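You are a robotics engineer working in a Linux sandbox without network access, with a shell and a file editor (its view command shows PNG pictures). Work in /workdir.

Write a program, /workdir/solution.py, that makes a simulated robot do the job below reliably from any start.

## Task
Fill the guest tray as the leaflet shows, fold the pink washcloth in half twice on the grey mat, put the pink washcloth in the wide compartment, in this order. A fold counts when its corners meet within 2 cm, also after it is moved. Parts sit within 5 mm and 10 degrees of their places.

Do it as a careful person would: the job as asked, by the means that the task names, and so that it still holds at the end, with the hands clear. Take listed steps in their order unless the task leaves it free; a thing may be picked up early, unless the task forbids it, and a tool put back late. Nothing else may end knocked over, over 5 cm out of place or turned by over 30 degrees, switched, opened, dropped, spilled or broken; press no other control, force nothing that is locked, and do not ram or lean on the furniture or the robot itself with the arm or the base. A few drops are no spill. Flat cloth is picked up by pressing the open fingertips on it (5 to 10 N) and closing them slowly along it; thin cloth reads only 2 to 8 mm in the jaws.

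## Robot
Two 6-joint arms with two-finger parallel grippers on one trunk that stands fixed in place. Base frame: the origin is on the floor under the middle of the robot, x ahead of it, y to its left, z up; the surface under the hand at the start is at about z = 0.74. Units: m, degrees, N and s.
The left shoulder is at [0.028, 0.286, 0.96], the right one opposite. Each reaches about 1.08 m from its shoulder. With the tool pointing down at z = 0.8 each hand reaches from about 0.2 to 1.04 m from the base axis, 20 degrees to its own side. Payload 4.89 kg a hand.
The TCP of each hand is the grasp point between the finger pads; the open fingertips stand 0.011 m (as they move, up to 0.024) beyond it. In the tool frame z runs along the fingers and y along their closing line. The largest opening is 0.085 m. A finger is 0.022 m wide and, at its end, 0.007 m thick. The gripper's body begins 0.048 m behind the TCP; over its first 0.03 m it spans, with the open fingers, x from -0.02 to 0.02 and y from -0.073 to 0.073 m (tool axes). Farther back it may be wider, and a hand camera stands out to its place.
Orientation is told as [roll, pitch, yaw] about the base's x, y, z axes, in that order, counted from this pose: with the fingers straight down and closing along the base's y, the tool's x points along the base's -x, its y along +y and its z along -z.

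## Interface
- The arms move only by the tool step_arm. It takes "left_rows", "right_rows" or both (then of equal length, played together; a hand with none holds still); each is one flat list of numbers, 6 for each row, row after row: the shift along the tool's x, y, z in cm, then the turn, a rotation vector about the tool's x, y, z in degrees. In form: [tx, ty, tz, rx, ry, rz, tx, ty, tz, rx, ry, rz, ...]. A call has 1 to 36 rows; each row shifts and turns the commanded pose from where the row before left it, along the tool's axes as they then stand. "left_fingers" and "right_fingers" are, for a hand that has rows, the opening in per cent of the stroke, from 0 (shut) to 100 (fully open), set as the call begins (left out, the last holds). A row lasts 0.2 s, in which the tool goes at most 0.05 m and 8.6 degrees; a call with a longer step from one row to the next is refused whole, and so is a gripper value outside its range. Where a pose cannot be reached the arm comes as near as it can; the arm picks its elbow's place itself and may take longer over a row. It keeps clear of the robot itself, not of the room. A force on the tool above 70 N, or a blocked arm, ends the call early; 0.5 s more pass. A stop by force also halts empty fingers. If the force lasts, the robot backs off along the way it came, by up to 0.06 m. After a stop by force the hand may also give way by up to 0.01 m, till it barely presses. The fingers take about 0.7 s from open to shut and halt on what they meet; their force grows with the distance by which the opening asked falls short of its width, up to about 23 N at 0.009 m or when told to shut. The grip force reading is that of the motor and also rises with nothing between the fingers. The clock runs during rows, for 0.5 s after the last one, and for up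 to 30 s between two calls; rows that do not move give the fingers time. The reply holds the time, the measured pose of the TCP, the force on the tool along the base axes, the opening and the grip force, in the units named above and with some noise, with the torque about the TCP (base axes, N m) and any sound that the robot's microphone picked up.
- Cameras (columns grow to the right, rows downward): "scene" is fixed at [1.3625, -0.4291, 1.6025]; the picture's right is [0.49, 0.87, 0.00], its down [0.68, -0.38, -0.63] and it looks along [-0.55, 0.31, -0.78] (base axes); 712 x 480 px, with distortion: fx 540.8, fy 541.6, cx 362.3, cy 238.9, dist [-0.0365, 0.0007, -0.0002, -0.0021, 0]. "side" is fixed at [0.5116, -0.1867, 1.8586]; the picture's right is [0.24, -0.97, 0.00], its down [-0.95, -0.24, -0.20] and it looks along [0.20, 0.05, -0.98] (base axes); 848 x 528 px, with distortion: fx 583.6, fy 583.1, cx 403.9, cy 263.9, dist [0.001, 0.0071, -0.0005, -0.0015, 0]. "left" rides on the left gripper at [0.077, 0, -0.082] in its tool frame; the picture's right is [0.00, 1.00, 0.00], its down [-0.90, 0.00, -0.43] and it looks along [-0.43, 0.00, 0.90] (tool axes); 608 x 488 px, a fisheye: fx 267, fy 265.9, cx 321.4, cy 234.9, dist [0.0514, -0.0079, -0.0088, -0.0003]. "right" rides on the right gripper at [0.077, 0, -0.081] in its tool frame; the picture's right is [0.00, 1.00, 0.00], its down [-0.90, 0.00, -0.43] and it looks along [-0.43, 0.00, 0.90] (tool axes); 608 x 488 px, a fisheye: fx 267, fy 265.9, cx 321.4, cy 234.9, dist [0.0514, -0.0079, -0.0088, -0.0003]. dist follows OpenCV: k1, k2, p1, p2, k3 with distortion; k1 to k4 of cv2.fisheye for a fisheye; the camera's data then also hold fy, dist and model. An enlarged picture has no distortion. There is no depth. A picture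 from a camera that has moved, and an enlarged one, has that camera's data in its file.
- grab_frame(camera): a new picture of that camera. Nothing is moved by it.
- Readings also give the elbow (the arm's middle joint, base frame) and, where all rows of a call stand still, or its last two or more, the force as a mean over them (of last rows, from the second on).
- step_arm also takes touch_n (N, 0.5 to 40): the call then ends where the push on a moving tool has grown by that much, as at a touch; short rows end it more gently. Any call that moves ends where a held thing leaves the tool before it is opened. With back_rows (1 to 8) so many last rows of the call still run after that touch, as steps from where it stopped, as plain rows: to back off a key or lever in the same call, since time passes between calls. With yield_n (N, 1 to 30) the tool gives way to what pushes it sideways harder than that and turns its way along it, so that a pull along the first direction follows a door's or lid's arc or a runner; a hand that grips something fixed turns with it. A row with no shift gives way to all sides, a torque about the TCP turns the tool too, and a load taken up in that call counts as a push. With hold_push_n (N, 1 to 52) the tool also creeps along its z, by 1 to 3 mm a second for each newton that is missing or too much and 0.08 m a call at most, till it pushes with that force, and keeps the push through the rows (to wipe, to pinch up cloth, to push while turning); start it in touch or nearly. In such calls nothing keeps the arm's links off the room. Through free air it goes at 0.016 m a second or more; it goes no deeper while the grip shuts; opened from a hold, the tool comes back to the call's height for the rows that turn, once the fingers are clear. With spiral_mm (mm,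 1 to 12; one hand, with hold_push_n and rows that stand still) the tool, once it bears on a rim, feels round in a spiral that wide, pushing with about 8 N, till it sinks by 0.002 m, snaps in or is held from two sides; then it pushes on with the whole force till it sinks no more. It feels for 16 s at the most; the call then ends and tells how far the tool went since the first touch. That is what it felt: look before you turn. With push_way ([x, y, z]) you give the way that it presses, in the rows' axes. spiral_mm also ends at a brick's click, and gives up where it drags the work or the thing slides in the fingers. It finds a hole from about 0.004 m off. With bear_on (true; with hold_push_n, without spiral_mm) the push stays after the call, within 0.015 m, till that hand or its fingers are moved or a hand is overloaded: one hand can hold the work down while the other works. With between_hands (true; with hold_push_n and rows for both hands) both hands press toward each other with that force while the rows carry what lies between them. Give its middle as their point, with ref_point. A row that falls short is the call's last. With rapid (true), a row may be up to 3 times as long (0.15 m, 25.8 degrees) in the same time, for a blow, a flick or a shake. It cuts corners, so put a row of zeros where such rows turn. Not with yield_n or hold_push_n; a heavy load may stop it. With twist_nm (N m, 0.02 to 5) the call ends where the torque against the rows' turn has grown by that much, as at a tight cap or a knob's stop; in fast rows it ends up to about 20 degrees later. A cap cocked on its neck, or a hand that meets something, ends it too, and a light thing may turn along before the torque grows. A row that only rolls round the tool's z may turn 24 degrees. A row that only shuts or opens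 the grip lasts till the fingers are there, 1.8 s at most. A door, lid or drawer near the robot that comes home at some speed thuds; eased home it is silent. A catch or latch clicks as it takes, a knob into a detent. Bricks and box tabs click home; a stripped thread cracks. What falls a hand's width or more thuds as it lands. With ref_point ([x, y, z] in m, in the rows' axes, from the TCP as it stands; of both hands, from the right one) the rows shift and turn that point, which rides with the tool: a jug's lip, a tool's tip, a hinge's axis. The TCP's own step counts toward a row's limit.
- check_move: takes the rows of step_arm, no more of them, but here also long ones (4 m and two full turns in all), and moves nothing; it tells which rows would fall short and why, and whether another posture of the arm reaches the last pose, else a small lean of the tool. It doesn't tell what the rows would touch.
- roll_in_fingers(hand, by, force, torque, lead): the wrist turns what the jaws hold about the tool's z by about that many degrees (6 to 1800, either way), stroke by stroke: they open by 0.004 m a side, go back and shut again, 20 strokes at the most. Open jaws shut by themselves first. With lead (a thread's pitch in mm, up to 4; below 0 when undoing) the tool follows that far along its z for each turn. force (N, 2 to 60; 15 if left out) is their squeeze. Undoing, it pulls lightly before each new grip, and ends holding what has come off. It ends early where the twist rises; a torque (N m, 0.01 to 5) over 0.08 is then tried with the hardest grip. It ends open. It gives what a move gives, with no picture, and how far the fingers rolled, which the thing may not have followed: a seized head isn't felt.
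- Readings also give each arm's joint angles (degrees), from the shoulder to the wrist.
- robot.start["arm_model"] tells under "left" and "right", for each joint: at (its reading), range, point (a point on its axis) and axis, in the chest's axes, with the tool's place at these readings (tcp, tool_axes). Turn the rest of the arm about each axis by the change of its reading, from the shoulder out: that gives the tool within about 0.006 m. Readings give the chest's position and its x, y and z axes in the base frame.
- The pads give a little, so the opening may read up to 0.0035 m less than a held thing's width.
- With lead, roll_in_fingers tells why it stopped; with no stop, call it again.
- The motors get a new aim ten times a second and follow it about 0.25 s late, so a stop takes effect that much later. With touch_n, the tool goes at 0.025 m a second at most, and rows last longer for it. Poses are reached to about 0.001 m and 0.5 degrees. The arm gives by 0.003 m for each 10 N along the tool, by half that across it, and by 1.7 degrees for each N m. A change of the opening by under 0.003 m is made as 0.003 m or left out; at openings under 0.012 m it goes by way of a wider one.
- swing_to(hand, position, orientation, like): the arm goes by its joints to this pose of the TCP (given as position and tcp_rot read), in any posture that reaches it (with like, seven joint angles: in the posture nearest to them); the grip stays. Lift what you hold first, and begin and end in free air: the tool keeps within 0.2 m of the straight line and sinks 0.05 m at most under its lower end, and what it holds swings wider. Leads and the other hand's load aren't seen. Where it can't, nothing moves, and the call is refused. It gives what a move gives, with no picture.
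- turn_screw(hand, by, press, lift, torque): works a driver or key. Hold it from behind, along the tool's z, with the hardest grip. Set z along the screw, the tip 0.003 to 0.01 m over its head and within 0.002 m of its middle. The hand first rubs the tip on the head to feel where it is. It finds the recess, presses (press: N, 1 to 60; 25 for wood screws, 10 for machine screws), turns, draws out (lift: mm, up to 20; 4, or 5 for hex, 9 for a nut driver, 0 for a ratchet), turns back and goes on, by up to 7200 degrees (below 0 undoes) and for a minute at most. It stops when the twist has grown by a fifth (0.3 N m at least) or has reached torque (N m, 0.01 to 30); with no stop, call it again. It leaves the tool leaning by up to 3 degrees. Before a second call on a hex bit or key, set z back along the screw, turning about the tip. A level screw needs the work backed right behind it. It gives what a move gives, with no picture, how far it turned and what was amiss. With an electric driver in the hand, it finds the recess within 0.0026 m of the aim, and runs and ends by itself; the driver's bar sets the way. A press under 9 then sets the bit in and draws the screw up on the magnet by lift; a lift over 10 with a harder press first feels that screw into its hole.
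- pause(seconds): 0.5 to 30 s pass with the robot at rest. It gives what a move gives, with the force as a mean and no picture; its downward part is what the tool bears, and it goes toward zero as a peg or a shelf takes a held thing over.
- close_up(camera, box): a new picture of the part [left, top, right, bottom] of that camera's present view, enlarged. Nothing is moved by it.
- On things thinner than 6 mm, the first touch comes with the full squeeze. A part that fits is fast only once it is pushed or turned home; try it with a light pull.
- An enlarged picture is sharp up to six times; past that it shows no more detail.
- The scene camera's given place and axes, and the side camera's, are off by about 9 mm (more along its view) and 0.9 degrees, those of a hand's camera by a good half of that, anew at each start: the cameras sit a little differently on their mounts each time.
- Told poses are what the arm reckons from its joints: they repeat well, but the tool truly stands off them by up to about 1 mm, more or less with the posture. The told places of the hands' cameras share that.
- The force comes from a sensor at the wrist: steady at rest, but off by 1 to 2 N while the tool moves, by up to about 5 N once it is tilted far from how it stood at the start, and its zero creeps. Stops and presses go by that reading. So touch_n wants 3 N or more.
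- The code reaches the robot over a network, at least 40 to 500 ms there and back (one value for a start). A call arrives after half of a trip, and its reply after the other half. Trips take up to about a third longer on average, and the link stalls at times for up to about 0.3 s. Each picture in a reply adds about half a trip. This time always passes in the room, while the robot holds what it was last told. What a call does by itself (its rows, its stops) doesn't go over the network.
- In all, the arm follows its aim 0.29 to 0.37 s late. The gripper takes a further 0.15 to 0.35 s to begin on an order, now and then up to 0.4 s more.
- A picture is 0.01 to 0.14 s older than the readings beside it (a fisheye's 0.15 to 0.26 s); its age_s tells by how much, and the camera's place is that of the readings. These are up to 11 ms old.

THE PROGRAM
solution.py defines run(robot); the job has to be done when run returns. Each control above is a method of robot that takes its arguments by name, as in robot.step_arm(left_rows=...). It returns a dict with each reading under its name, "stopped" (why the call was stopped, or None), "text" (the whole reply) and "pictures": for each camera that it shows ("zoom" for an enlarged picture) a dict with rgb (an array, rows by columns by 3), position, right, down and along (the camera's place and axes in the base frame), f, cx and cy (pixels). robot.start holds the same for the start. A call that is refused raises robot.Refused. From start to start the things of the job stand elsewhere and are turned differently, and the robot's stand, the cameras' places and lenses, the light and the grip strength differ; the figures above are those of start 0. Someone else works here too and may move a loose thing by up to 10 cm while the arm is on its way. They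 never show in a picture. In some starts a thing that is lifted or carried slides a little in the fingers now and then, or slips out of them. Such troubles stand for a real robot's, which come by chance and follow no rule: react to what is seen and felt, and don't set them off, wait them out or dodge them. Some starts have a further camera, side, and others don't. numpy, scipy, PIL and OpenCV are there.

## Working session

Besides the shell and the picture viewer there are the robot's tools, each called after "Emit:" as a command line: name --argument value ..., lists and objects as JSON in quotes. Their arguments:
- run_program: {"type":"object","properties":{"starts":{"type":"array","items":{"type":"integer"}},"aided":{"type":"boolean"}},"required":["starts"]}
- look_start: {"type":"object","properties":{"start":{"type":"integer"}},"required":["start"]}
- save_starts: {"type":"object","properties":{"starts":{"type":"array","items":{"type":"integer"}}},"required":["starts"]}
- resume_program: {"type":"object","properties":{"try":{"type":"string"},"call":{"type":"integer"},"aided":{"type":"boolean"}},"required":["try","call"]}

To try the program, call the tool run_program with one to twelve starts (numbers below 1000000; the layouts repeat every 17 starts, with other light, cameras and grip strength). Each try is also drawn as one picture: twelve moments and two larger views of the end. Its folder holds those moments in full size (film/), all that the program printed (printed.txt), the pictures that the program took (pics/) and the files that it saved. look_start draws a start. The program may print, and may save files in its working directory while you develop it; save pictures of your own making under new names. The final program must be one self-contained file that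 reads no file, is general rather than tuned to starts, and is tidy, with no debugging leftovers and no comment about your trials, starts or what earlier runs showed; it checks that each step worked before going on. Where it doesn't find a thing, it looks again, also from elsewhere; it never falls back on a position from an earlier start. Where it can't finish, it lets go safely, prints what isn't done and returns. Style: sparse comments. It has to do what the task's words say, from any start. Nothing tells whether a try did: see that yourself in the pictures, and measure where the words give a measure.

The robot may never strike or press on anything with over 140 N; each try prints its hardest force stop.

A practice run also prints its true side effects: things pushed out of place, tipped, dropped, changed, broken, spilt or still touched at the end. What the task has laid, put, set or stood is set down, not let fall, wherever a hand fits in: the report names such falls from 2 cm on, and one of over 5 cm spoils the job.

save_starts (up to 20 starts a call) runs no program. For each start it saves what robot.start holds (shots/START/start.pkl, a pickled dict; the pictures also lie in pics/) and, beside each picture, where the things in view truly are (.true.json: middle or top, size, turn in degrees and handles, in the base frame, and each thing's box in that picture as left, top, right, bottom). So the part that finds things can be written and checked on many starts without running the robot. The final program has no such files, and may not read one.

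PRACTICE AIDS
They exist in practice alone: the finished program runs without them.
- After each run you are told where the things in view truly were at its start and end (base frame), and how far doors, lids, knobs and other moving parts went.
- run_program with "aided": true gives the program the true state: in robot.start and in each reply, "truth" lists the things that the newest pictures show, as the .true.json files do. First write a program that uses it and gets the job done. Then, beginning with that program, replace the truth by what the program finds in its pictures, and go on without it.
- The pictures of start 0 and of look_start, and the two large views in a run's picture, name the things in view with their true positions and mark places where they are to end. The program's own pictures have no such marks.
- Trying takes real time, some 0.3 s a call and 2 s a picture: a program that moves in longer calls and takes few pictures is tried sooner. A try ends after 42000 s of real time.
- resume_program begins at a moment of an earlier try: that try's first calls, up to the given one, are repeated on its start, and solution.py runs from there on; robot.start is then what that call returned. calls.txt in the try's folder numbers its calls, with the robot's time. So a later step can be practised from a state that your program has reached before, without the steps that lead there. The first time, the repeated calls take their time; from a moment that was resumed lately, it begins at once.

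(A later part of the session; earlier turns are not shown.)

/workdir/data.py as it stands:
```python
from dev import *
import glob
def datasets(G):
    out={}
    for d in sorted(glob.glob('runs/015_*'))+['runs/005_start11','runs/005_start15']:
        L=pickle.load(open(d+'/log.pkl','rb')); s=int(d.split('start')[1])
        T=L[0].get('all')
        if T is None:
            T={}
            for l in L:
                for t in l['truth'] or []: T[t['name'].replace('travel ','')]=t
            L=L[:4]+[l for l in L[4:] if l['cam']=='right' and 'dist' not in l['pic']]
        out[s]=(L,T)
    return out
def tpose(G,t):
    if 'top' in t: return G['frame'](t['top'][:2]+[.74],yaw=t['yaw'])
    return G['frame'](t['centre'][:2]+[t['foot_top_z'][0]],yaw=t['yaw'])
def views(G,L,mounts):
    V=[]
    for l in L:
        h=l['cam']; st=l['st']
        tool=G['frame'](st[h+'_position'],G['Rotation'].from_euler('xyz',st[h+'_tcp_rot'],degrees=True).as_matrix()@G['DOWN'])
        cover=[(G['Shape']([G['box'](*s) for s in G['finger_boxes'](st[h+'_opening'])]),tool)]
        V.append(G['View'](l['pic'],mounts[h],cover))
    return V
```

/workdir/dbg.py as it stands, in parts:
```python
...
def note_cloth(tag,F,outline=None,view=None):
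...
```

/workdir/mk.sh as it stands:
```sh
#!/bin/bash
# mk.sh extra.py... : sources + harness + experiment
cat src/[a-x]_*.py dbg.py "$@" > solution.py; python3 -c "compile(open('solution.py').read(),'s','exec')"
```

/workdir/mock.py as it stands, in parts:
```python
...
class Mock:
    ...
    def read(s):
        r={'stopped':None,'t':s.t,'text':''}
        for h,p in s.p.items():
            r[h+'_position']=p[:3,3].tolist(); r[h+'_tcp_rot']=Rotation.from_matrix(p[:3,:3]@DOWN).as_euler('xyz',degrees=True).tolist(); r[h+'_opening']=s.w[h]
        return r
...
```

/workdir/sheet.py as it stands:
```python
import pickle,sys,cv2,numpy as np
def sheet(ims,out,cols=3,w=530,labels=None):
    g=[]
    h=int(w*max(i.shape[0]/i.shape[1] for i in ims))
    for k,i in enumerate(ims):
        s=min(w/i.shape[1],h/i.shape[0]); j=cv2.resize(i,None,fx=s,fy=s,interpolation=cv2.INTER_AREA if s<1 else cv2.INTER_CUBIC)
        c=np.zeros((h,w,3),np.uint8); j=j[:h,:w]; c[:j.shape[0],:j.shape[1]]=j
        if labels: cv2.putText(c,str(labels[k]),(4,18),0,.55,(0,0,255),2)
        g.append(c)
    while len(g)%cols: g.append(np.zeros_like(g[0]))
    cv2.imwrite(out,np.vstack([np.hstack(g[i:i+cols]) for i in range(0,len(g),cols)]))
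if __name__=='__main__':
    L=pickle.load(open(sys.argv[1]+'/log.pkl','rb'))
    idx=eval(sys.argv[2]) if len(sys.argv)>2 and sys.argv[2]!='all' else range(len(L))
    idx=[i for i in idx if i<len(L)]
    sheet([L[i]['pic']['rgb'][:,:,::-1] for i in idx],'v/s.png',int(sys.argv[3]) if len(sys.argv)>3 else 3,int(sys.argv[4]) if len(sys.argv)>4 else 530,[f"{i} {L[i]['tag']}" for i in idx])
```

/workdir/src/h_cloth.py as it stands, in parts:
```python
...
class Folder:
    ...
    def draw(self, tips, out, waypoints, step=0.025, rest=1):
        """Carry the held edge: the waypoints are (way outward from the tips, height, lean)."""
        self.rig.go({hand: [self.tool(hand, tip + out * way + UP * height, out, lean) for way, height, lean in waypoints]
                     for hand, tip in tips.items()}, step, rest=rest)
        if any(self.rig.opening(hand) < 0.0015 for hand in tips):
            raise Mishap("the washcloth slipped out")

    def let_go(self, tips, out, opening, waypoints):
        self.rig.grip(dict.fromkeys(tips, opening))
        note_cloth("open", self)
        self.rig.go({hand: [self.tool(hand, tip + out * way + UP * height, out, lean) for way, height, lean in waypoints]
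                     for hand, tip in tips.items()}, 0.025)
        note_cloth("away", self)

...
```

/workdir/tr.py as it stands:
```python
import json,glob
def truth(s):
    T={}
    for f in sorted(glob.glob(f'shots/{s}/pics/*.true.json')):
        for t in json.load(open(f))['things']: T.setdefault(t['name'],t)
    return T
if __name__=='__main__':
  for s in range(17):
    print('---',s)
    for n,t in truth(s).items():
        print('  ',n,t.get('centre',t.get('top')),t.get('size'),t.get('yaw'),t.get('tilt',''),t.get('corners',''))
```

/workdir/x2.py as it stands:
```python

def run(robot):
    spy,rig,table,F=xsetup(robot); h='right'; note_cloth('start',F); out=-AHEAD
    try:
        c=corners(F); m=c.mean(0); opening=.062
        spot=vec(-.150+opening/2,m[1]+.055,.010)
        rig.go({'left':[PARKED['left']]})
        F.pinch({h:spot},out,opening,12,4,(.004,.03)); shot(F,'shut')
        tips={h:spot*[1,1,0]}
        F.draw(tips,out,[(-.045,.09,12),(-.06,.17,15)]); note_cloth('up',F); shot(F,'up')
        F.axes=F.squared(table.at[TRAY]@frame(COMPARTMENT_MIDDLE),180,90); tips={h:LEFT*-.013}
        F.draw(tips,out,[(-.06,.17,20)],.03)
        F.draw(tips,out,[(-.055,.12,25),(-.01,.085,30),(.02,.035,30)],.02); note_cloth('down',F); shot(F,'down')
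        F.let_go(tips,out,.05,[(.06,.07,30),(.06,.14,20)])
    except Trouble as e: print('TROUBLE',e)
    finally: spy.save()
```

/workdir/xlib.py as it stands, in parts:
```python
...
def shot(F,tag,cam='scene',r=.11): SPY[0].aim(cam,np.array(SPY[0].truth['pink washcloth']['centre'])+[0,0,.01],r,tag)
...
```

```bash
cd /workdir && cat src/f_table.py src/g_parts.py
```

```text
# ---------------------------------------------------------------- what is where

TABLE_AREA = vec(0.5, -0.68), vec(1.05, 0.62)
ON_TABLE = vec(0.01, 0.01, 0.0005, 0, 0, 3)
MOUNT_SLACK = vec(0.004, 0.004, 0.006, 0.5, 0.5, 0.5)
FIND_ORDER = [CUP, SOAP, LOTION, CONDITIONER, SHAMPOO, BALM, LID, DISH, BRUSH]
SWEEPS = (0.78, 0), (0.72, 15), (0.66, 25)
PARKED = {hand: frame((0.5, 0.52 * side, 1.05), tool_axes()) for hand, side in SIDE.items()}


class Table:
    """The poses of the tray, the mat and the parts, kept up by looking."""

    def __init__(self, rig):
        self.rig, self.at, self.seated, self.trodden = rig, {}, [], []

    def things(self, *but):
        poses = {**self.at, **{part: self.at[TRAY] @ part.seat for part in self.seated}}
        return [(body, pose) for body, pose in poses.items() if body not in but]

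    def hiders(self, *but):
        return [(body.shape, pose) for body, pose in self.things(TRAY, MAT, *but)]

    def safe_height(self, *but):
        return max([TABLE_Z + 0.082] + [pose[2, 3] + body.height for body, pose in self.things(*but)]) + 0.02

    def clearance(self, points, *but):
        """How near the points come to the things, or to the leaflet that leans back behind the tray."""
        back = carry(self.at[TRAY], oblong(0.37, 0.214, 0))[:, 0].max() + 0.01
        least = (back + 0.36 * (points[:, 2] - TABLE_Z) - points[:, 0]).min()
        for body, pose in self.things(*but):
            if body is TRAY or np.linalg.norm(points[0, :2] - pose[:2, 3]) < 0.25:
                least = min(least, body.gaps(pose, points).min())
        return least

    def loose_near(self, place, distance):
        gaps = {body: np.linalg.norm(pose[:2, 3] - place[:2]) for body, pose in self.at.items() if isinstance(body, Part)}
        return sorted((part for part in gaps if gaps[part] < distance), key=gaps.get)

    def free_spots(self, part, near):
        """Roomy places for the part, nearest first; they lie among the things, and so on the table."""
        corners = [carry(pose, body.skin)[:, :2] for body, pose in self.things()] + self.trodden
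        planes = ConvexHull(np.vstack(corners)).equations
        spots = box(np.arange(0.6, 0.86, 0.015), np.arange(-0.55, 0.4, 0.015), [TABLE_Z])
        spots = spots[(spots[:, :2] @ planes[:, :2].T + planes[:, 2]).max(axis=1) < -0.02]
        spots = spots[np.linalg.norm((spots - shoulder("right"))[:, :2], axis=1) < 0.86]
        room = np.min([body.gaps(pose, spots) for body, pose in self.things(part)], axis=0)
        room -= np.linalg.norm(part.skin[:, :2], axis=1).max()
        cost = 0.1 * np.linalg.norm((spots - near)[:, :2], axis=1) - np.minimum(room, 0.04)
        chosen = []
        for k in np.argsort(cost):
            if room[k] > 0.004 and all(np.linalg.norm(spots[k] - spot) > 0.025 for spot in chosen):
                chosen.append(spots[k])
        return chosen[:40]

    def aloft(self, hand, tool, below=0.035):
        """The pose raised till a point that far below it passes over everything."""
        return within_reach(hand, shifted(tool, UP * max(self.safe_height() + below - tool[2, 3], 0)))

    def travel(self, hand, tool, below=0.035, opening=None, rest=1):
        """Take the hand over everything to above a pose, and the other one out of its way."""
        routes = {name: [self.aloft(name, self.rig.pose(name), below if name == hand else 0.035)] for name in SIDE}
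        routes[hand].append(self.aloft(hand, tool, below))
        routes[other(hand)].append(PARKED[other(hand)])
        self.rig.go(routes, openings=opening and {hand: opening}, rest=rest)

    def withdraw(self):
        routes = {}
        for hand in SIDE:
            pose = self.rig.pose(hand)
            routes[hand] = line(hand, pose, self.aloft(hand, pose, 0.06), 0.03)
        self.rig.play(routes)

    def sweep(self, x=0.78, tilt=0.0):
        views = {hand: [] for hand in SIDE}
        for y in (0.0, 0.26):
            self.rig.go({hand: [frame((x, y - 0.13 + 0.25 * side, 1.05), tool_axes(0, tilt))]
                           for hand, side in SIDE.items()})
            for hand in SIDE:
                views[hand].append(self.rig.look(hand))
        return views

    def survey(self):
        for x, tilt in SWEEPS:
            views = self.sweep(x, tilt)
            both = views["left"] + views["right"]
            found = {body: Plan(views[hand], TABLE_AREA[0], TABLE_AREA[1] + [0.15, 0], 0.003).find(body)
                     for body, hand in ((TRAY, "right"), (MAT, "left"))}
            if min(score for _, score in found.values()) > 0.4:
                break
        else:
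            raise Trouble("the tray and the mat were not both found")
        self.at = {body: pose for body, (pose, _) in found.items()}
        bare = box(np.arange(0.66, 1.0, 0.01), np.arange(-0.5, 0.5, 0.01), [TABLE_Z])
        bare = bare[np.all([body.gaps(pose, bare) > 0.01 for body, pose in self.things()], axis=0)]
        for hand in SIDE:
            self.rig.cameras[hand].wood = np.median(np.vstack([
                sample(view.tones, view.project(bare[view.shows(bare) & (unit(view.eye - bare)[:, 2] > 0.7)])[None])[0]
                for view in views[hand]]), axis=0)
        self.calibrate("right", TRAY, oblong(0.17, 0.21, INSERT_TOP, 0, INSERT_MIDDLE[0]), 0.25)
        self.calibrate("left", MAT, oblong(MAT_SIDE + 0.02, MAT_SIDE + 0.02, MAT_TOP), 0.32)
        self.find_parts(both, *TABLE_AREA, FIND_ORDER)

    def calibrate(self, hand, body, window, distance):
        """Look at the body from three sides, to learn how the hand's camera sits on its mount."""
        window, views, seen = carry(self.at[body], window), [], []
        heading = np.degrees(np.arctan2(*(window.mean(axis=0) - shoulder(hand))[1::-1]))
        for yaw, tilt in ((65, -5), (0, 25), (-65, -5)):
            pose = viewpoint(window.mean(axis=0), distance, heading + yaw, tilt)
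            while posture(hand, pose)[0] > LONGEST - 0.02:
                pose = shifted(pose, -0.01 * turn(UP * heading)[:, 0])
            self.rig.go({hand: [pose], other(hand): [PARKED[other(hand)]]}, rest=3)
            view = self.rig.look(hand, window)
            pose, _ = self.around(view, self.at[body], 0.24).find(body, yaw_of(self.at[body]) + np.arange(-2, 3))
            pose, share = fit(body.shape, pose, [view], vec(0.01, 0.01, 0.01, 1, 1, 3), (0.004, 0.002, 0.001))
            if share > 0.4:
                views.append(view)
                seen.append(pose)
        if len(views) < 2:
            raise Trouble(f"the {body.name} could not be measured")
        self.at[body], _ = fit(body.shape, self.at[body], views, ON_TABLE, (0.001, 0.002, 0.001, 0.0006),
                               mount_slack=MOUNT_SLACK, seen=seen)

    @staticmethod
    def around(view, pose, half):
        return Plan([view], pose[:2, 3] - half, pose[:2, 3] + half)

    def find_parts(self, views, low, high, parts):
        """Search an area for the parts and note where they are; gives those that were seen."""
        plan, seen = Plan(views, low, high), []
        for part in sorted(parts, key=FIND_ORDER.index):
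            taken = self.things(MAT, *(p for p in parts if p not in seen))
            pose, score = plan.find(part, taken=taken)
            if score > part.looks.least:
                near = [view for view in views if unit(view.eye - place_of(pose))[2] > 0.6]
                self.at[part] = fit(part.shape, pose, near, ON_TABLE, (0.003, 0.002))[0] if near else pose
                seen.append(part)
        return seen

    def search(self, part):
        """Look all over the table, from several sides if need be, till the part is seen."""
        missing = [p for p in LEAFLET_ORDER if p not in self.seated]
        for x, tilt in SWEEPS:
            views = self.sweep(x, tilt)
            if part in self.find_parts(views["left"] + views["right"], *TABLE_AREA, missing):
                return
        raise Trouble(f"the {part.name} was not found")

    def review(self, view, middle, others=()):
        """Look for the loose parts near a place again, as someone may have moved them."""
        return self.find_parts([view], middle[:2] - 0.17, middle[:2] + 0.17, self.loose_near(middle, 0.12))

    def refind_tray(self, view, others=()):
        others = self.hiders() + list(others)
        pose, share = fit(TRAY.shape, self.at[TRAY], [view], ON_TABLE * [0.2, 0.2, 1, 0, 0, 0.2], others=others)
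        if share < 0.45:
            pose, _ = self.around(view, self.at[TRAY], 0.33).find(TRAY, yaw_of(self.at[TRAY]) + np.arange(-39, 40, 3))
            pose, share = fit(TRAY.shape, pose, [view], ON_TABLE, (0.005, 0.003, 0.002, 0.001), others)
            if share > 0.45:
                self.at[TRAY] = pose
        return share > 0.45

    def look_at_tray(self):
        for yaw in (0, 40, -40):
            target = carry(self.at[TRAY], INSERT_MIDDLE)
            self.travel("right", within_reach("right", viewpoint(target, 0.3, yaw, 10), target), opening=STROKE, rest=2)
            if self.refind_tray(self.rig.look("right")):
                return
        raise Trouble("the tray was not found again")

    def sees_seated(self, hand, part):
        seat = self.at[TRAY] @ part.seat
        view = self.rig.look(hand, carry(seat, np.vstack([part.skin, ring(0.06, part.entry)])))
        pose, share = fit(part.shape, seat, [view], vec(0.002, 0.002, 0.002, 1, 1, 2), others=self.hiders(part))
        note("seated", part, pose, share, view)
        return share > 0.3 and np.linalg.norm((pose - seat)[:2, 3]) < 0.005 and lean_of(pose) < 10


# ---------------------------------------------------------------- filling the tray

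# A way to move a part to a goal: the tool's poses where it takes it and where it puts it down.
Grasp = namedtuple("Grasp", "part hand hold take opening put goal")
RELEASE = 0.006
IN_HAND = vec(0.0015, 0.001, 0.0015, 1, 2, 1)


def hold_pose(height, width, yaw, tilt):
    """The tool in a part's axes, with the lowest corner of the fingertips at that height."""
    axes = tool_axes(yaw, tilt)
    pad = height + 0.011 * abs(axes[2, 0]) - 0.010 * axes[2, 2]
    return frame(UP * pad + axes[:, 2] * (0.010 - tip_length(width)), axes)


def centred(hold, held):
    """The jaws centre what they hold and turn its flat sides to themselves."""
    held = shifted(held, vec(0, -carry(held, UP * hold.height)[1], 0))
    if hold.across is not None:
        side = held[:3, :3] @ turn(UP * hold.across)[:, 0]
        held = held @ frame(yaw=np.degrees(np.arcsin(np.cross(side, [0, np.sign(side[1]), 0]) @ held[:3, 2])))
    return held


def aimed(grasp, held, goal):
    """The tool's pose, near the planned one, that has the held part at the goal."""
    spin = yaw_of(inverse(goal) @ grasp.put @ held)
    return goal @ frame(yaw=spin if grasp.part.round else spin - wrap(spin, 180)) @ inverse(held)


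class Planner:
    def __init__(self, rig, table):
        self.rig, self.table = rig, table

    def room(self, hand, tool, opening, part):
        if not reachable(hand, tool, 0.006):
            return -np.inf
        skin = carry(tool, hand_skin(opening))
        return min(self.table.clearance(skin, part), skin[:, 2].min() - TABLE_Z + 0.002)

    def best_hold(self, hand, part, pose, hold, tilt, extras, least):
        """The cheapest way to have the hand at the part: (cost, tool's pose, opening)."""
        best, roll_now = (np.inf, None, None), posture(hand, self.rig.pose(hand))[1]
        for yaw in range(0, 360, 15) if hold.across is None else (hold.across - 90, hold.across + 90):
            tool = pose @ hold_pose(hold.height, hold.width, yaw, tilt)
            for extra in extras:
                opening = min(hold.width + extra, STROKE)
                room, roll = self.room(hand, tool, opening, part), posture(hand, tool)[1]
                cost = (max(0.008 - room, 0) * 1000 + (extras[0] - extra) * 300
                        + (abs(roll) + abs(roll - roll_now)) / 120)
                if room > least and cost < best[0]:
                    best = cost, tool, opening
        return best

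    def plan(self, hand, part, start, goal):
        best, grasp = np.inf, None
        for rank, hold in enumerate(part.holds):
            for tilt in (0, 8, 16, -8, 24, -16):
                cost = 3 * rank + abs(tilt) / 5
                if cost >= best:
                    continue
                taking, take, opening = self.best_hold(hand, part, start, hold, tilt, (0.02, 0.01), 0.002)
                if cost + taking < best:
                    putting, put, _ = self.best_hold(hand, part, goal, hold, tilt, (RELEASE,), 0)
                    if cost + taking + putting < best:
                        best, grasp = cost + taking + putting, Grasp(part, hand, hold, take, opening, put, goal)
        return grasp

    def straight_in(self, part, start):
        return self.plan("right", part, start, self.table.at[TRAY] @ part.seat)

    def put_aside(self, part, good):
        """A grasp that takes the part to a free spot on the table that is good for what comes next."""
        start = self.table.at[part]
        for spot in self.table.free_spots(part, place_of(start)):
            for yaw in [yaw_of(start)] + [yaw_of(self.table.at[TRAY])] * (not part.round):
                goal = frame(spot, yaw=yaw)
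                for hand in ("right", "left") if good(goal) else ():
                    grasp = self.plan(hand, part, start, goal)
                    if grasp:
                        return grasp
        return None

    def choose(self, part):
        """Straight into the tray; else by way of a free spot; else a neighbour has to make room first."""
        start = self.table.at[part]
        grasp = self.straight_in(part, start) or self.put_aside(part, lambda spot: self.straight_in(part, spot))
        for neighbour in self.table.loose_near(place_of(start), 0.12):
            if grasp is None and neighbour is not part:
                grasp = self.put_aside(neighbour, lambda spot: np.linalg.norm((spot - start)[:2, 3]) > 0.13)
        if grasp is None:
            raise Trouble(f"no way was found to take the {part.name}")
        return grasp


class Filler(Planner):
    def fill(self):
        for part in LEAFLET_ORDER:
            for _ in range(10):
                try:
                    if part not in self.table.at:
                        self.table.search(part)
                    self.deliver(*self.take(part))
                except Mishap as mishap:
                    print(f"{part.name}: {mishap}")
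                    self.table.withdraw()
                if part in self.table.seated:
                    break
            else:
                raise Trouble(f"the {part.name} could not be put in its place")

    def approach(self, part):
        """Go over what is to be taken next, till a look from there shows it where it was thought to be."""
        grasp = self.choose(part)
        for _ in range(4):
            last, before = grasp, place_of(self.table.at[grasp.part])
            self.table.travel(last.hand, last.take, opening=last.opening)
            view = self.rig.look(last.hand)
            if last.part not in self.table.review(view, before):
                del self.table.at[last.part]
                raise Mishap(f"the {last.part.name} is not where it was")
            note("review", last.part, self.table.at[last.part], np.linalg.norm(place_of(self.table.at[last.part]) - before), view)
            grasp = self.choose(part)
            if grasp[:2] == last[:2] and np.linalg.norm(place_of(self.table.at[grasp.part]) - before) < 0.02:
                break
        self.table.travel(grasp.hand, grasp.take, opening=grasp.opening, rest=0)
        return grasp

    def take(self, wanted):
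        """Pick up the part or what is in its way; gives the grasp and the part's pose in the tool's axes."""
        rig, table = self.rig, self.table
        grasp = self.approach(wanted)
        part, hand, hold = grasp[:3]
        top = carry(table.at[part], part.skin)[:, 2].max()
        rig.go({hand: [shifted(grasp.take, UP * (top + 0.03 - grasp.take[2, 3]))]}, rest=0)
        if rig.feel(hand, grasp.take, 0.005):
            raise Mishap(f"the hand met something beside the {part.name}")
        view = rig.look(hand, carry(table.at[part], part.skin))
        starts = [nudged(table.at[part], vec(x, y, 0, 0, 0, 0)) for x, y in 0.003 * CROSS]
        pose, share = best_fit(part.shape, starts, view, ON_TABLE * [0.3, 0.3, 1, 0, 0, 1], table.hiders(part))
        note("at", part, pose, share, view)
        if share < 0.35:
            raise Mishap(f"the {part.name} is not between the fingers")
        rig.go({hand: [shifted(grasp.take, (pose - table.at[part])[:3, 3] * [1, 1, 0])]}, rest=0)
        rig.grip({hand: hold.width - 0.010})
        note("gripped", part, pose, rig.opening(hand))
        if not self.holding(grasp):
            rig.grip({hand: grasp.opening})
            raise Mishap(f"the {part.name} was not gripped")
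        table.trodden.append(carry(table.at.pop(part), part.skin)[:, :2])
        return grasp, centred(hold, inverse(rig.pose(hand)) @ pose)

    def holding(self, grasp):
        return abs(self.rig.opening(grasp.hand) - grasp.hold.width) < 0.005

    def see_held(self, grasp, held, view):
        """The part's pose in the tool's axes, from a picture; it may have slid or turned between the pads."""
        part, tool = grasp.part, self.rig.pose(grasp.hand)
        if not self.holding(grasp):
            raise Mishap(f"the {part.name} slipped out")
        pads = frame(UP * (tip_length(grasp.hold.width) - 0.01))
        best = held, 0.0
        for slides, twists in ((0.003 * CROSS, [0]), (0.005 * PATCH, [-20, -10, 0, 10, 20])):
            starts = [tool @ nudged(pads, vec(x, 0, z, 0, twist, 0)) @ inverse(pads) @ held
                      for x, z in slides for twist in twists]
            pose, share = best_fit(part.shape, starts, view, IN_HAND, (), tool @ pads)
            note("held", part, pose, share, view)
            if share > max(best[1] + 0.08, 0.35):
                best = inverse(tool) @ pose, share
            if share > 0.55:
                break
        return best[0]

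    def deliver(self, grasp, held):
        rig, table = self.rig, self.table
        part, hand = grasp[:2]
        rig.go({hand: [shifted(rig.pose(hand), UP * 0.012)]}, rest=0)
        seated = False
        if grasp.goal[2, 3] > TABLE_Z + 0.001:
            seated, held = self.insert(grasp, held)
        if not seated:
            held = self.set_down(grasp, held)
        left_at = rig.pose(hand) @ held
        rig.grip({hand: grasp.hold.width + RELEASE})
        rig.go({hand: [shifted(rig.pose(hand), UP * 0.015), table.aloft(hand, rig.pose(hand))]}, rest=2)
        if not seated:
            table.at[part] = frame(vec(left_at[:2, 3], TABLE_Z), yaw=yaw_of(left_at))
        elif table.sees_seated(hand, part):
            table.seated.append(part)

    def carry_to(self, grasp, held, goal):
        tool = aimed(grasp, held, goal)
        self.table.travel(grasp.hand, tool, tool[2, 3] - goal[2, 3] + 0.004, rest=2)
        view = self.rig.look(grasp.hand)
        return view, self.see_held(grasp, held, view)

    def insert(self, grasp, held):
        """Lower the part into its place; gives whether it went home, and how it lies in the hand."""
        rig, table = self.rig, self.table
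        part, hand = grasp[:2]
        for _ in range(4):
            before = table.at[TRAY]
            view, held = self.carry_to(grasp, held, before @ part.seat)
            if not table.refind_tray(view, [(part.shape, rig.pose(hand) @ held)]) or table.at[TRAY] is not before:
                continue
            goal = before @ part.seat
            if self.room(hand, aimed(grasp, held, goal), grasp.hold.width, part) < -0.0015:
                break
            rig.go({hand: [shifted(aimed(grasp, held, goal), UP * (part.entry + 0.006))]}, step=0.03, rest=3)
            view = rig.look(hand, np.vstack([carry(rig.pose(hand) @ held, part.skin), carry(goal, ring(0.06, part.entry))]))
            held = self.see_held(grasp, held, view)
            tray, share = fit(TRAY.shape, before, [view], ON_TABLE * [0.2, 0.2, 1, 0, 0, 0.1], (0.002, 0.001, 0.0006),
                              table.hiders() + [(part.shape, rig.pose(hand) @ held)])
            note("tray", TRAY, tray, share, view)
            if share > 0.4 and self.lower(grasp, aimed(grasp, held, tray @ part.seat), part.entry):
                return True, held
        return False, held

    def lower(self, grasp, tool, entry):
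        rig, hand = self.rig, grasp.hand
        rig.go({hand: [shifted(tool, UP * (entry + 0.003))]}, rest=0)
        rig.feel(hand, shifted(tool, -UP * 0.002), 0.002)
        note("down", grasp.part, tool, rig.pose(hand)[2, 3] - tool[2, 3])
        if self.holding(grasp) and rig.pose(hand)[2, 3] - tool[2, 3] > max(entry / 2, 0.004):
            way = (rig.pose(hand)[:3, :3].T @ -UP).round(4).tolist()
            rig.play({hand: [rig.pose(hand)] * 3}, hold_push_n=6, spiral_mm=3, push_way=way)
            note("spiral", grasp.part, tool, rig.pose(hand)[2, 3] - tool[2, 3])
        return rig.pose(hand)[2, 3] - tool[2, 3] < max(entry / 2, 0.004)

    def set_down(self, grasp, held):
        """Stand the part on the table: at its goal if that is there and free, else wherever there is room."""
        rig, table = self.rig, self.table
        part, hand = grasp[:2]
        goals = [frame(spot, yaw=yaw_of(grasp.goal)) for spot in table.free_spots(part, place_of(grasp.goal))]
        if grasp.goal[2, 3] < TABLE_Z + 0.001:
            goals.insert(0, grasp.goal)
        for goal in goals:
            if self.is_free(grasp, held, goal):
                view, held = self.carry_to(grasp, held, goal)
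                table.review(view, place_of(goal), [(part.shape, rig.pose(hand) @ held)])
                if self.is_free(grasp, held, goal):
                    tool = aimed(grasp, held, goal)
                    rig.go({hand: [shifted(tool, UP * 0.012)]}, step=0.03, rest=0)
                    rig.feel(hand, shifted(tool, -UP * 0.003), 0.002)
                    return held
        raise Trouble(f"there is no room to put the {part.name} down")

    def is_free(self, grasp, held, goal):
        return (self.room(grasp.hand, aimed(grasp, held, goal), grasp.hold.width + RELEASE, grasp.part) > 0
                and self.table.clearance(carry(goal, grasp.part.skin)) > 0.003)
```

```bash
cd /workdir && cat src/c_vision.py src/d_finding.py mock.py; ls runs
```

```text
# ---------------------------------------------------------------- pictures

class Camera:
    """What is learnt about a camera: how it sits off its told pose, and the tone it gives the table's wood."""

    def __init__(self):
        self.mount, self.wood = np.zeros(6), np.zeros(3)


class View:
    def __init__(self, picture, camera, cover=()):
        self.picture, self.camera, self.cover = picture, camera, list(cover)
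        self.told = frame(picture["position"], np.column_stack([picture[k] for k in ("right", "down", "along")]))
        self.height, self.width = picture["rgb"].shape[:2]
        self.tones = cv2.GaussianBlur(np.log(picture["rgb"].astype(np.float32) + 20), (0, 0), 0.8)

    @property
    def pose(self):
        return nudged(self.told, self.camera.mount)

    @property
    def eye(self):
        return place_of(self.pose)

    def project(self, points, pose=None):
        pose = self.pose if pose is None else pose
        local = (points - pose[:3, 3]) @ pose[:3, :3]
        x, y, z = local[..., 0], local[..., 1], local[..., 2]
        p = self.picture
        if p.get("model") == "fisheye":
            off = np.hypot(x, y) + 1e-12
            angle = np.minimum(np.arctan2(off, z), 1.45)
            scale = angle * np.polyval(vec(p["dist"][3::-1], 1), angle ** 2) / off
            x, y = x * scale, y * scale
        else:
            x, y = x / np.maximum(z, 1e-3), y / np.maximum(z, 1e-3)
            if "dist" in p:
                k1, k2, p1, p2, k3 = p["dist"]
                r = np.minimum(x * x + y * y, 1.5)
                scale = 1 + r * (k1 + r * (k2 + r * k3))
                x, y = (x * scale + 2 * p1 * x * y + p2 * (r + 2 * x * x),
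                        y * scale + 2 * p2 * x * y + p1 * (r + 2 * y * y))
        return np.stack([p["cx"] + p["f"] * x, p["cy"] + p.get("fy", p["f"]) * y], axis=-1)

    def holds(self, pixels, border=3):
        u, v = pixels[..., 0], pixels[..., 1]
        inside = (u > border) & (v > border) & (u < self.width - 1 - border) & (v < self.height - 1 - border)
        if self.picture.get("model") == "fisheye":
            inside &= np.hypot(u - self.picture["cx"], v - self.picture["cy"]) < 1.08 * self.picture["f"]
        return inside

    def shows(self, points, others=()):
        seen = self.holds(self.project(points))
        for shape, pose in self.cover + list(others):
            seen[seen] = ~shape.hides(pose, points[seen], self.eye, 0.0015)
        return seen

    def pixel_size(self, point):
        return np.linalg.norm(point - self.eye) / self.picture["f"]


def sample(image, pixels):
    pixels = pixels.astype(np.float32)
    return cv2.remap(image, pixels[..., 0], pixels[..., 1], cv2.INTER_LINEAR, borderMode=cv2.BORDER_REPLICATE)


def nearest_edges(view, pixels, normals, reach):
    """Offset along each normal to the best edge within reach (pixels), and whether there is one."""
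    at = np.arange(-np.ceil(reach) - 2, np.ceil(reach) + 2.1, 0.5)
    tones = sample(view.tones, pixels[:, None] + at[:, None] * normals[:, None])
    slope = np.linalg.norm(tones[:, 2:] - tones[:, :-2], axis=2)
    before, middle, after = slope[:, :-2], slope[:, 1:-1], slope[:, 2:]
    at = at[2:-2]
    floor = np.percentile(slope, 25, axis=1)[:, None]
    peak = (middle >= before) & (middle > after) & (middle > 0.02) & (middle > 1.5 * floor)
    worth = peak * np.sqrt(middle) * np.exp(-0.5 * (at / (0.6 * reach)) ** 2)
    rows, k = np.arange(len(pixels)), worth.argmax(axis=1)
    a, b, c = before[rows, k], middle[rows, k], after[rows, k]
    return at[k] + 0.25 * (a - c) / np.minimum(a - 2 * b + c, -1e-9), peak[rows, k]


def match_edges(shape, pose, view, others, reach):
    size = view.pixel_size(place_of(pose))
    points, ways = shape.edges(pose, view, max(4 * size, 0.0012))
    keep = view.shows(carry(pose, points), others)
    points, ways = points[keep], ways[keep]
    if not len(points):
        return points, np.zeros((0, 2)), np.zeros((0, 2)), 0
    pixels = view.project(carry(pose, points))
    normals = unit(view.project(carry(pose, points + 1e-4 * ways)) - pixels)[:, ::-1] * [1, -1]
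    offset, found = nearest_edges(view, pixels, normals, max(reach / size, 1.5))
    return points[found], (pixels + offset[:, None] * normals)[found], normals[found], len(points)


def fit(shape, pose, views, slack, reaches=(0.003, 0.002, 0.001, 0.0006), others=(), pivot=None,
        mount_slack=None, seen=None):
    """Move the shape till its edges lie on those of the views; gives its pose and the share of edges met.

    slack says how far the pose may be off, in its own axes or the pivot's. With mount_slack the camera's mount
    is fitted too; seen then gives the pose at which the shape appears in each view to begin with.
    """
    pivot = pose if pivot is None else pivot
    rest = inverse(pivot) @ pose
    mount = views[0].camera.mount
    slack = vec(slack, np.zeros(6) if mount_slack is None else mount_slack)
    free = np.flatnonzero(slack)
    state = vec(np.zeros(6), mount)

    def misses(state):
        moved = nudged(pivot, state[:6]) @ rest
        return np.concatenate([
            ((view.project(carry(moved, points), None if mount_slack is None else nudged(view.told, state[6:]))
              - pixels) * normals).sum(axis=1) for view, (points, pixels, normals, _) in zip(views, matches)])

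    for reach in reaches:
        poses, seen = seen or [nudged(pivot, state[:6]) @ rest] * len(views), None
        matches = [match_edges(shape, at, view, others, reach) for at, view in zip(poses, views)]
        miss = misses(state)
        if len(miss) < 12:
            return pose, 0.0
        slopes = np.column_stack([(misses(state + 1e-3 * slack * (np.arange(12) == k)) - miss) * 1e3 for k in free])
        step = np.zeros(len(free))
        for _ in range(10):
            left = miss + slopes @ step
            spread = max(0.4, 1.2 * np.median(np.abs(left)))
            weight = 0.5 / (1 + (left / spread) ** 2) ** 1.5
            step = -np.linalg.solve(slopes.T @ (slopes * weight[:, None]) + np.eye(len(free)),
                                    slopes.T @ (miss * weight) + state[free] / slack[free])
        state[free] += step * slack[free]
        if mount_slack is not None:
            mount[:] = state[6:]
    limit = max(0.8, 0.00035 / views[0].pixel_size(place_of(pose)))
    share = np.sum(np.abs(misses(state)) < limit) / sum(m[3] for m in matches)
    return nudged(pivot, state[:6]) @ rest, share


CROSS = np.array([[0, 0], [1, 0], [-1, 0], [0, 1], [0, -1]])
PATCH = box(range(-2, 3), range(-2, 3), [0])[:, :2]


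def best_fit(shape, starts, view, slack, others=(), pivot=None):
    """The best of the fits from several starts; a later one has to be clearly better than the first."""
    fits = [fit(shape, start, [view], slack, others=others, pivot=pivot) for start in starts]
    best = max(fits, key=lambda found: found[1])
    return best if best[1] > fits[0][1] + 0.03 else fits[0]


# ---------------------------------------------------------------- finding things

def shade(tones, camera):
    """Lightness, redness and blueness, counted from those of the table's wood."""
    red, green, blue = np.moveaxis(tones - camera.wood, -1, 0)
    return np.stack([(red + green + blue) / 3, red - green, blue - green], axis=-1)


def likeness(tones, camera, paint):
    middle, spread = PAINTS[paint]
    return np.exp(-2 * (np.maximum(np.abs(shade(tones, camera) - middle) / spread - 1, 0) ** 2).sum(axis=-1))


class Plan:
    """A patch of the table as seen from straight above, at any height, drawn from some views."""

    def __init__(self, views, low, high, cell=0.002):
        self.views, self.cell, self.layers = views, cell, {}
        self.grid = np.stack(np.meshgrid(*(np.arange(a, b, cell) for a, b in zip(low, high)), indexing="ij"), -1)

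    def points(self, height):
        return np.dstack([self.grid, np.full(self.grid.shape[:2], TABLE_Z + height)])

    def layer(self, height, paint=None):
        """How much each cell looks like the paint; with none, the way that edges run there (doubled angle)."""
        if (height, paint) not in self.layers:
            points, total, weights = self.points(height), 0, 1e-6
            for view in self.views:
                pixels = view.project(points)
                tones = sample(view.tones, pixels)
                weight = (view.holds(pixels) * unit(view.eye - points)[..., 2] ** (1 if paint else 5))[..., None]
                if paint:
                    value = likeness(tones, view.camera, paint)[..., None]
                else:
                    a, b = np.gradient(tones, axis=(0, 1))
                    value = np.dstack([(a * a - b * b).sum(-1), 2 * (a * b).sum(-1)])
                    value /= (a * a + b * b).sum(-1)[..., None] + 0.03 ** 2
                total, weights = total + weight * value, weights + weight
            self.layers[height, paint] = cv2.GaussianBlur((total / weights).astype(np.float32), (0, 0), 0.8)
        return self.layers[height, paint]

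    def gather(self, layer, points, weights):
        """The weighted mean of a layer over the points, laid around each cell in turn."""
        cells = np.round(points[:, :2] / self.cell).astype(int)
        half = np.abs(cells).max()
        kernel = np.zeros((2 * half + 1,) * 2, np.float32)
        np.add.at(kernel, tuple((cells + half).T), weights / len(points))
        return cv2.filter2D(layer, -1, kernel, borderType=cv2.BORDER_CONSTANT)

    def score(self, looks, yaw):
        spin = turn(UP * yaw).T
        points, ways = (np.vstack(a) @ spin for a in zip(*(resample(loop, self.cell) for loop in looks.outlines)))
        grain = self.layer(points[0, 2])
        score = np.maximum(self.gather(grain[..., 0], points, ways[:, 1] ** 2 - ways[:, 0] ** 2)
                           + self.gather(grain[..., 1], points, -2 * ways[:, 0] * ways[:, 1]), 0)
        for paint, points in looks.paints:
            score *= np.sqrt(np.maximum(self.gather(self.layer(points[0, 2], paint), points @ spin, 1.0), 0.01))
        return score

    def find(self, body, yaws=None, taken=()):
        """The likeliest pose of the body that is not where another thing is, and its score."""
        yaws = body.looks.yaws if yaws is None else yaws
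        scores = np.stack([self.score(body.looks, yaw) for yaw in yaws])
        for thing, pose in taken:
            scores[:, thing.gaps(pose, self.points(0.002)) < 0.006] = 0
        k, i, j = np.unravel_index(scores.argmax(), scores.shape)
        return frame(vec(self.grid[i, j], TABLE_Z), yaw=yaws[k]), scores[k, i, j]
from data import *
from tr import truth
G=load_src(); globals().update(G)
G['PRM']=dict(shift=.009,flap1=.002,flap2=.007); G['note']=lambda *a:0
class Mock:
    def __init__(s):
        s.p={'left':frame((.66,.14,1.0),tool_axes()),'right':frame((.66,-.45,1.04),tool_axes())}; s.w={'left':.085,'right':.085}; s.t=0; s.n=0; s.start=s.read(); s.width=0; s.bad={}; s.phase=''; s.table=None
    def read(s):
        r={'stopped':None,'t':s.t,'text':''}
        for h,p in s.p.items():
            r[h+'_position']=p[:3,3].tolist(); r[h+'_tcp_rot']=Rotation.from_matrix(p[:3,:3]@DOWN).as_euler('xyz',degrees=True).tolist(); r[h+'_opening']=s.w[h]
        return r
    def flag(s,k,v): s.bad[s.phase+' '+k]=max(s.bad.get(s.phase+' '+k,-9),round(v,3))
    def step_arm(s,**k):
        s.n+=1; n=0; tr={}
        for h in SIDE:
            if h+'_rows' not in k: continue
            rows=np.array(k[h+'_rows']).reshape(-1,6); n=len(rows); assert 1<=n<=36; tr[h]=[]
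            if h+'_fingers' in k:
                w=k[h+'_fingers']/100*STROKE; s.w[h]=max(w,s.width) if w<s.w[h] else w
            for r in rows:
                assert np.linalg.norm(r[:3])<=5 and np.linalg.norm(r[3:])<=8.6,r
                s.p[h]=nudged(s.p[h],vec(r[:3]/100,r[3:])); tr[h].append(s.p[h]); sp,ro=posture(h,s.p[h])
                if sp>LONGEST+.002: s.flag(h+' span',sp)
                if abs(ro)>168: s.flag(h+' roll',abs(ro))
                if s.table and s.phase in('fold1','fold2','away'):
                    c=s.table.clearance(carry(s.p[h],hand_skin(round(s.w[h],3))),MAT)
                    if c<.012: s.flag(h+' near',-c)
        for a,b in zip(*[tr.get(h,[s.p[h]]*n) for h in SIDE]):
            d=min(np.linalg.norm(carry(a,-UP*z)-carry(b,-UP*y)) for z in(0,.1,.24) for y in (0,.1,.24))
            if d<.2: s.flag('hands',-d)
        s.t+=.2*n+.8; return s.read()
def one(seed,verbose=False):
    T={k.replace('travel ',''):v for k,v in truth(seed).items()}
    m=Mock(); rig=Rig(m); tb=m.table=Table(rig)
    tb.at={b:tpose(G,T[b.name]) for b in [TRAY,MAT]+LEAFLET_ORDER}
    rig.look=lambda *a:None; tb.review=lambda *a:LEAFLET_ORDER; tb.refind_tray=lambda *a:True; tb.sees_seated=lambda *a:True
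    G['fit']=lambda sh,p,*a,**k:(p,.9)
    F=Filler(rig,tb); ap=F.approach
    def approach(part):
        m.width=0; g=ap(part); m.width=g.hold.width; m.phase=part.name; return g
    F.approach=approach; F.fill(); t1=m.t
    C=Folder(rig,tb); c=carry(inverse(C.axes),T['pink washcloth']['own_corners'])*[1,1,0]; st={}
    def poly(c): return resample(np.array(c,float),.001)[0]
    def outline(view,middle,half,height):
        if m.phase=='fold1': return poly(c) if half>.1 else poly(oblong(.1,.26,0,0,-.058,.008))
        if m.phase=='fold2': return poly(oblong(.135,.268,0,0,-.075,.004)) if half>.1 else poly(oblong(.135,.1,0,0,-.075,max(-.12,C.room_for_hand()-.154)+.05))
        return poly(oblong(.135,.135,0,0,-.075,max(-.12,C.room_for_hand()-.154)+.067))
    C.outline=outline
    def nc(tag,F,*a):
        if verbose or tag in('shut',): st[m.phase+tag]=' '.join('%s%.0f'%(h[0],180-lean_of(rig.pose(h))) for h in SIDE if F.tip(h)[2]<.1)
    G['note_cloth']=nc
    mg=C.room_for_hand()
    for m.phase,m.width,f in (('fold1',.0046,C.first_fold),('fold2',.008,C.second_fold),('away',.013,C.put_away)): f()
    print(seed,'t %.0f %.0f n %d margin %.3f'%(t1,m.t,m.n,mg),st,m.bad)
for s in (eval(sys.argv[1]) if len(sys.argv)>1 else range(17)): one(s)
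002_start7
003_start7
004_start7
005_start11
005_start15
006_start8
007_start8
008_start8
009_start8
010_start8
011_start8
012_start8
013_start8
014_start8
015_start17
015_start18
015_start19
015_start20
015_start21
015_start22
015_start23
015_start26
015_start27
015_start29
015_start30
015_start31
016_start34
017_start35
018_start8
019_start8
```

```bash
cd /workdir && sed -i 's/spot=vec(-.150+opening\/2/spot=vec(-.1425+opening\/2/' x2.py && ./mk.sh xlib.py x2.py && echo ok
```

```text
ok
```

Emit:
resume_program --try "012_start8" --call 61 --aided true

```text
start 8: the program ran to its end; ended at 190 s after 20 calls; force stops 0; side effects: none; picture: runs/020_start8/film.png
truly, at the start (base frame, m): guest tray middle [0.918, -0.223, 0.754], turned -92.0 degrees; travel shampoo bottle middle [0.621, 0.12, 0.781], turned 113.0 degrees; travel conditioner bottle middle [0.627, 0.25, 0.781], turned -33.0 degrees; travel lotion bottle middle [0.68, 0.143, 0.781], turned 32.0 degrees; nail brush middle [0.683, -0.293, 0.754], turned -7.0 degrees; lip balm middle [0.787, 0.379, 0.768], turned 23.0 degrees; rinsing cup middle [0.655, 0.028, 0.778], turned -124.0 degrees; soap dish middle [0.71, -0.08, 0.751], turned -65.0 degrees; guest soap middle [0.678, -0.185, 0.751], turned -71.0 degrees; cup lid middle [0.742, -0.428, 0.753], turned -1.0 degrees; pink washcloth middle [0.884, 0.182, 0.746], its own corners [[0.745, 0.312, 0.746], [0.751, 0.053, 0.746], [1.014, 0.056, 0.746], [1.007, 0.316, 0.746]], 100% lying open; grey mat top [0.885, 0.195, 0.743], turned -90.0 degrees; wide compartment top [0.92, -0.147, 0.746], turned -92.0 degrees
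truly, at the end (base frame, m): guest tray middle [0.918, -0.223, 0.754], turned -92.0 degrees; travel shampoo bottle middle [0.704, 0.54, 0.781], turned 114.0 degrees; travel conditioner bottle middle [0.856, 0.541, 0.781], turned -33.0 degrees; travel lotion bottle middle [0.78, 0.54, 0.781], turned 32.0 degrees; nail brush middle [0.683, -0.293, 0.754], turned -7.0 degrees; lip balm middle [0.929, 0.54, 0.768], turned 23.0 degrees; rinsing cup middle [0.629, 0.54, 0.778], turned -125.0 degrees; soap dish middle [0.71, -0.08, 0.751], turned -65.0 degrees; guest soap middle [0.678, -0.185, 0.751], turned -71.0 degrees; cup lid middle [0.742, -0.428, 0.753], turned -1.0 degrees; pink washcloth middle [0.915, -0.151, 0.759], its own corners [[0.968, -0.225, 0.758], [0.97, -0.21, 0.755], [0.968, -0.215, 0.749], [0.99, -0.197, 0.754]], 30% lying open; grey mat top [0.885, 0.195, 0.743], turned -90.0 degrees; wide compartment top [0.92, -0.147, 0.746], turned -92.0 degrees; leaflet middle [1.15, -0.106, 0.873], turned -89.0 degrees
[0] t149 start (1 -120 16) (2 -105 12) (1 -114 6) (-1 -105 24) top 39 SPREAD 15 l(-185 205 187) w45.1 F[0, 0, 0] r(-184 -395 156) w40.3 F[0, 1, 0]
[3] t162 press (1 -120 16) (2 -105 12) (1 -114 6) (-2 -105 23) top 38 SPREAD 15 r(-113 -56 10) w62.6 F[-3, 0, 6]
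[8] t171 shut (1 -120 15) (2 -105 12) (1 -114 6) (-2 -105 24) top 51 SPREAD 15 r(-86 -56 12) w14.0 F[-2, 0, 7]
[10] t175 up (-37 -118 80) (-39 -104 74) (-56 -107 64) (-22 -97 82) top 203 SPREAD 35 r(-51 -56 165) w13.6 F[0, 0, -1]
[13] t184 down (49 -76 18) (51 -61 15) (50 -66 9) (71 -49 10) top 72 SPREAD 35 r(-21 -13 35) w13.3 F[0, 0, 0]
[15] t186 open (50 -76 18) (52 -61 15) (50 -66 9) (71 -49 13) top 64 SPREAD 34 r(-22 -13 38) w50.0 F[0, 0, 0]
[17] t189 away (50 -76 18) (52 -61 15) (50 -66 9) (71 -48 14) top 42 SPREAD 35 r(-61 -13 143) w50.0 F[0, 0, 0]
real 225 s, calls 17
```

```bash
cd /workdir && cat last.sh && ./last.sh && echo done
```

```text
#!/bin/bash
d=$(ls -dt runs/*/ | head -1); echo $d; python3 sheet.py $d "${1:-all}" ${2:-4} ${3:-400}
runs/020_start8/
done
```

View /workdir/v/s.png

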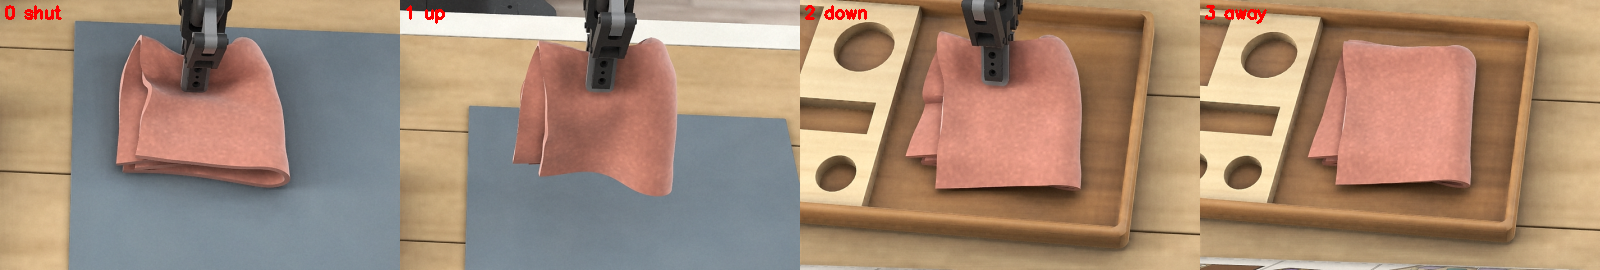

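```bash
cd /workdir && python3 - <<'E'
s=open('x2.py').read()
a=s.index("        F.draw(tips,out,[(-.06,.17,20)]"); b=s.index("    except Trouble")
s=s[:a]+"""        F.draw(tips,out,[(-.09,.17,20)],.03)
        F.draw(tips,out,[(-.09,.125,20),(-.045,.10,15)],.02); note_cloth('mid',F)
        F.draw(tips,out,[(-.005,.065,12),(.015,.03,12)],.015); note_cloth('mid',F)
        F.draw(tips,out,[(.03,.017,12)],.01); note_cloth('down',F); shot(F,'down')
        F.let_go(tips,out,.03,[(.03,.06,12),(.03,.14,12)])
"""+s[b:]
s=s.replace("; shot(F,'shut')","").replace("; shot(F,'up')","")
open('x2.py','w').write(s)
E
./mk.sh xlib.py x2.py && echo ok
```

```text
ok
```

Emit:
resume_program --try "012_start8" --call 61 --aided true

```text
start 8: the program ran to its end; ended at 193 s after 20 calls; force stops 0; side effects: none; picture: runs/021_start8/film.png
truly, at the start (base frame, m): guest tray middle [0.918, -0.223, 0.754], turned -92.0 degrees; travel shampoo bottle middle [0.621, 0.12, 0.781], turned 113.0 degrees; travel conditioner bottle middle [0.627, 0.25, 0.781], turned -33.0 degrees; travel lotion bottle middle [0.68, 0.143, 0.781], turned 32.0 degrees; nail brush middle [0.683, -0.293, 0.754], turned -7.0 degrees; lip balm middle [0.787, 0.379, 0.768], turned 23.0 degrees; rinsing cup middle [0.655, 0.028, 0.778], turned -124.0 degrees; soap dish middle [0.71, -0.08, 0.751], turned -65.0 degrees; guest soap middle [0.678, -0.185, 0.751], turned -71.0 degrees; cup lid middle [0.742, -0.428, 0.753], turned -1.0 degrees; pink washcloth middle [0.884, 0.182, 0.746], its own corners [[0.745, 0.312, 0.746], [0.751, 0.053, 0.746], [1.014, 0.056, 0.746], [1.007, 0.316, 0.746]], 100% lying open; grey mat top [0.885, 0.195, 0.743], turned -90.0 degrees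; wide compartment top [0.92, -0.147, 0.746], turned -92.0 degrees
truly, at the end (base frame, m): guest tray middle [0.918, -0.223, 0.754], turned -92.0 degrees; travel shampoo bottle middle [0.704, 0.54, 0.781], turned 114.0 degrees; travel conditioner bottle middle [0.856, 0.541, 0.781], turned -33.0 degrees; travel lotion bottle middle [0.78, 0.54, 0.781], turned 32.0 degrees; nail brush middle [0.683, -0.293, 0.754], turned -7.0 degrees; lip balm middle [0.929, 0.54, 0.768], turned 23.0 degrees; rinsing cup middle [0.629, 0.54, 0.778], turned -125.0 degrees; soap dish middle [0.71, -0.08, 0.751], turned -65.0 degrees; guest soap middle [0.678, -0.185, 0.751], turned -71.0 degrees; cup lid middle [0.742, -0.428, 0.753], turned -1.0 degrees; pink washcloth middle [0.924, -0.154, 0.759], its own corners [[0.985, -0.226, 0.759], [0.985, -0.213, 0.755], [0.986, -0.216, 0.749], [0.992, -0.202, 0.766]], 28% lying open; grey mat top [0.885, 0.195, 0.743], turned -90.0 degrees; wide compartment top [0.92, -0.147, 0.746], turned -92.0 degrees; leaflet middle [1.15, -0.106, 0.873], turned -89.0 degrees
[0] t149 start (1 -120 16) (2 -105 12) (1 -114 6) (-1 -105 24) top 39 SPREAD 15 l(-185 205 187) w45.1 F[0, 0, 0] r(-184 -395 156) w40.3 F[0, 1, 0]
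[3] t162 press (1 -120 16) (2 -105 12) (1 -114 6) (-2 -105 23) top 38 SPREAD 15 r(-113 -56 10) w62.6 F[-3, 0, 6]
[8] t171 shut (1 -120 15) (2 -105 12) (1 -114 6) (-2 -105 24) top 51 SPREAD 15 r(-86 -56 12) w14.0 F[-2, 0, 7]
[9] t175 up (-34 -118 80) (-36 -104 75) (-52 -108 64) (-19 -97 83) top 203 SPREAD 34 r(-51 -56 165) w13.6 F[0, 0, -1]
[11] t182 mid (76 -75 17) (75 -62 14) (73 -65 9) (105 -53 31) top 139 SPREAD 36 r(45 -14 100) w13.3 F[0, 1, 0]
[12] t185 mid (71 -77 19) (70 -64 15) (72 -66 9) (81 -51 26) top 69 SPREAD 27 r(-15 -13 30) w13.3 F[0, 0, 0]
[13] t187 down (60 -77 19) (60 -64 15) (62 -67 9) (66 -53 27) top 57 SPREAD 25 r(-30 -13 18) w13.6 F[1, 0, 3]
[15] t190 open (67 -77 19) (67 -64 15) (68 -67 9) (73 -52 26) top 51 SPREAD 25 r(-30 -13 17) w30.4 F[0, 0, 0]
[17] t193 away (67 -77 19) (67 -64 15) (68 -67 9) (73 -52 26) top 43 SPREAD 25 r(-30 -14 141) w30.4 F[0, 0, -1]
real 261 s, calls 17
```

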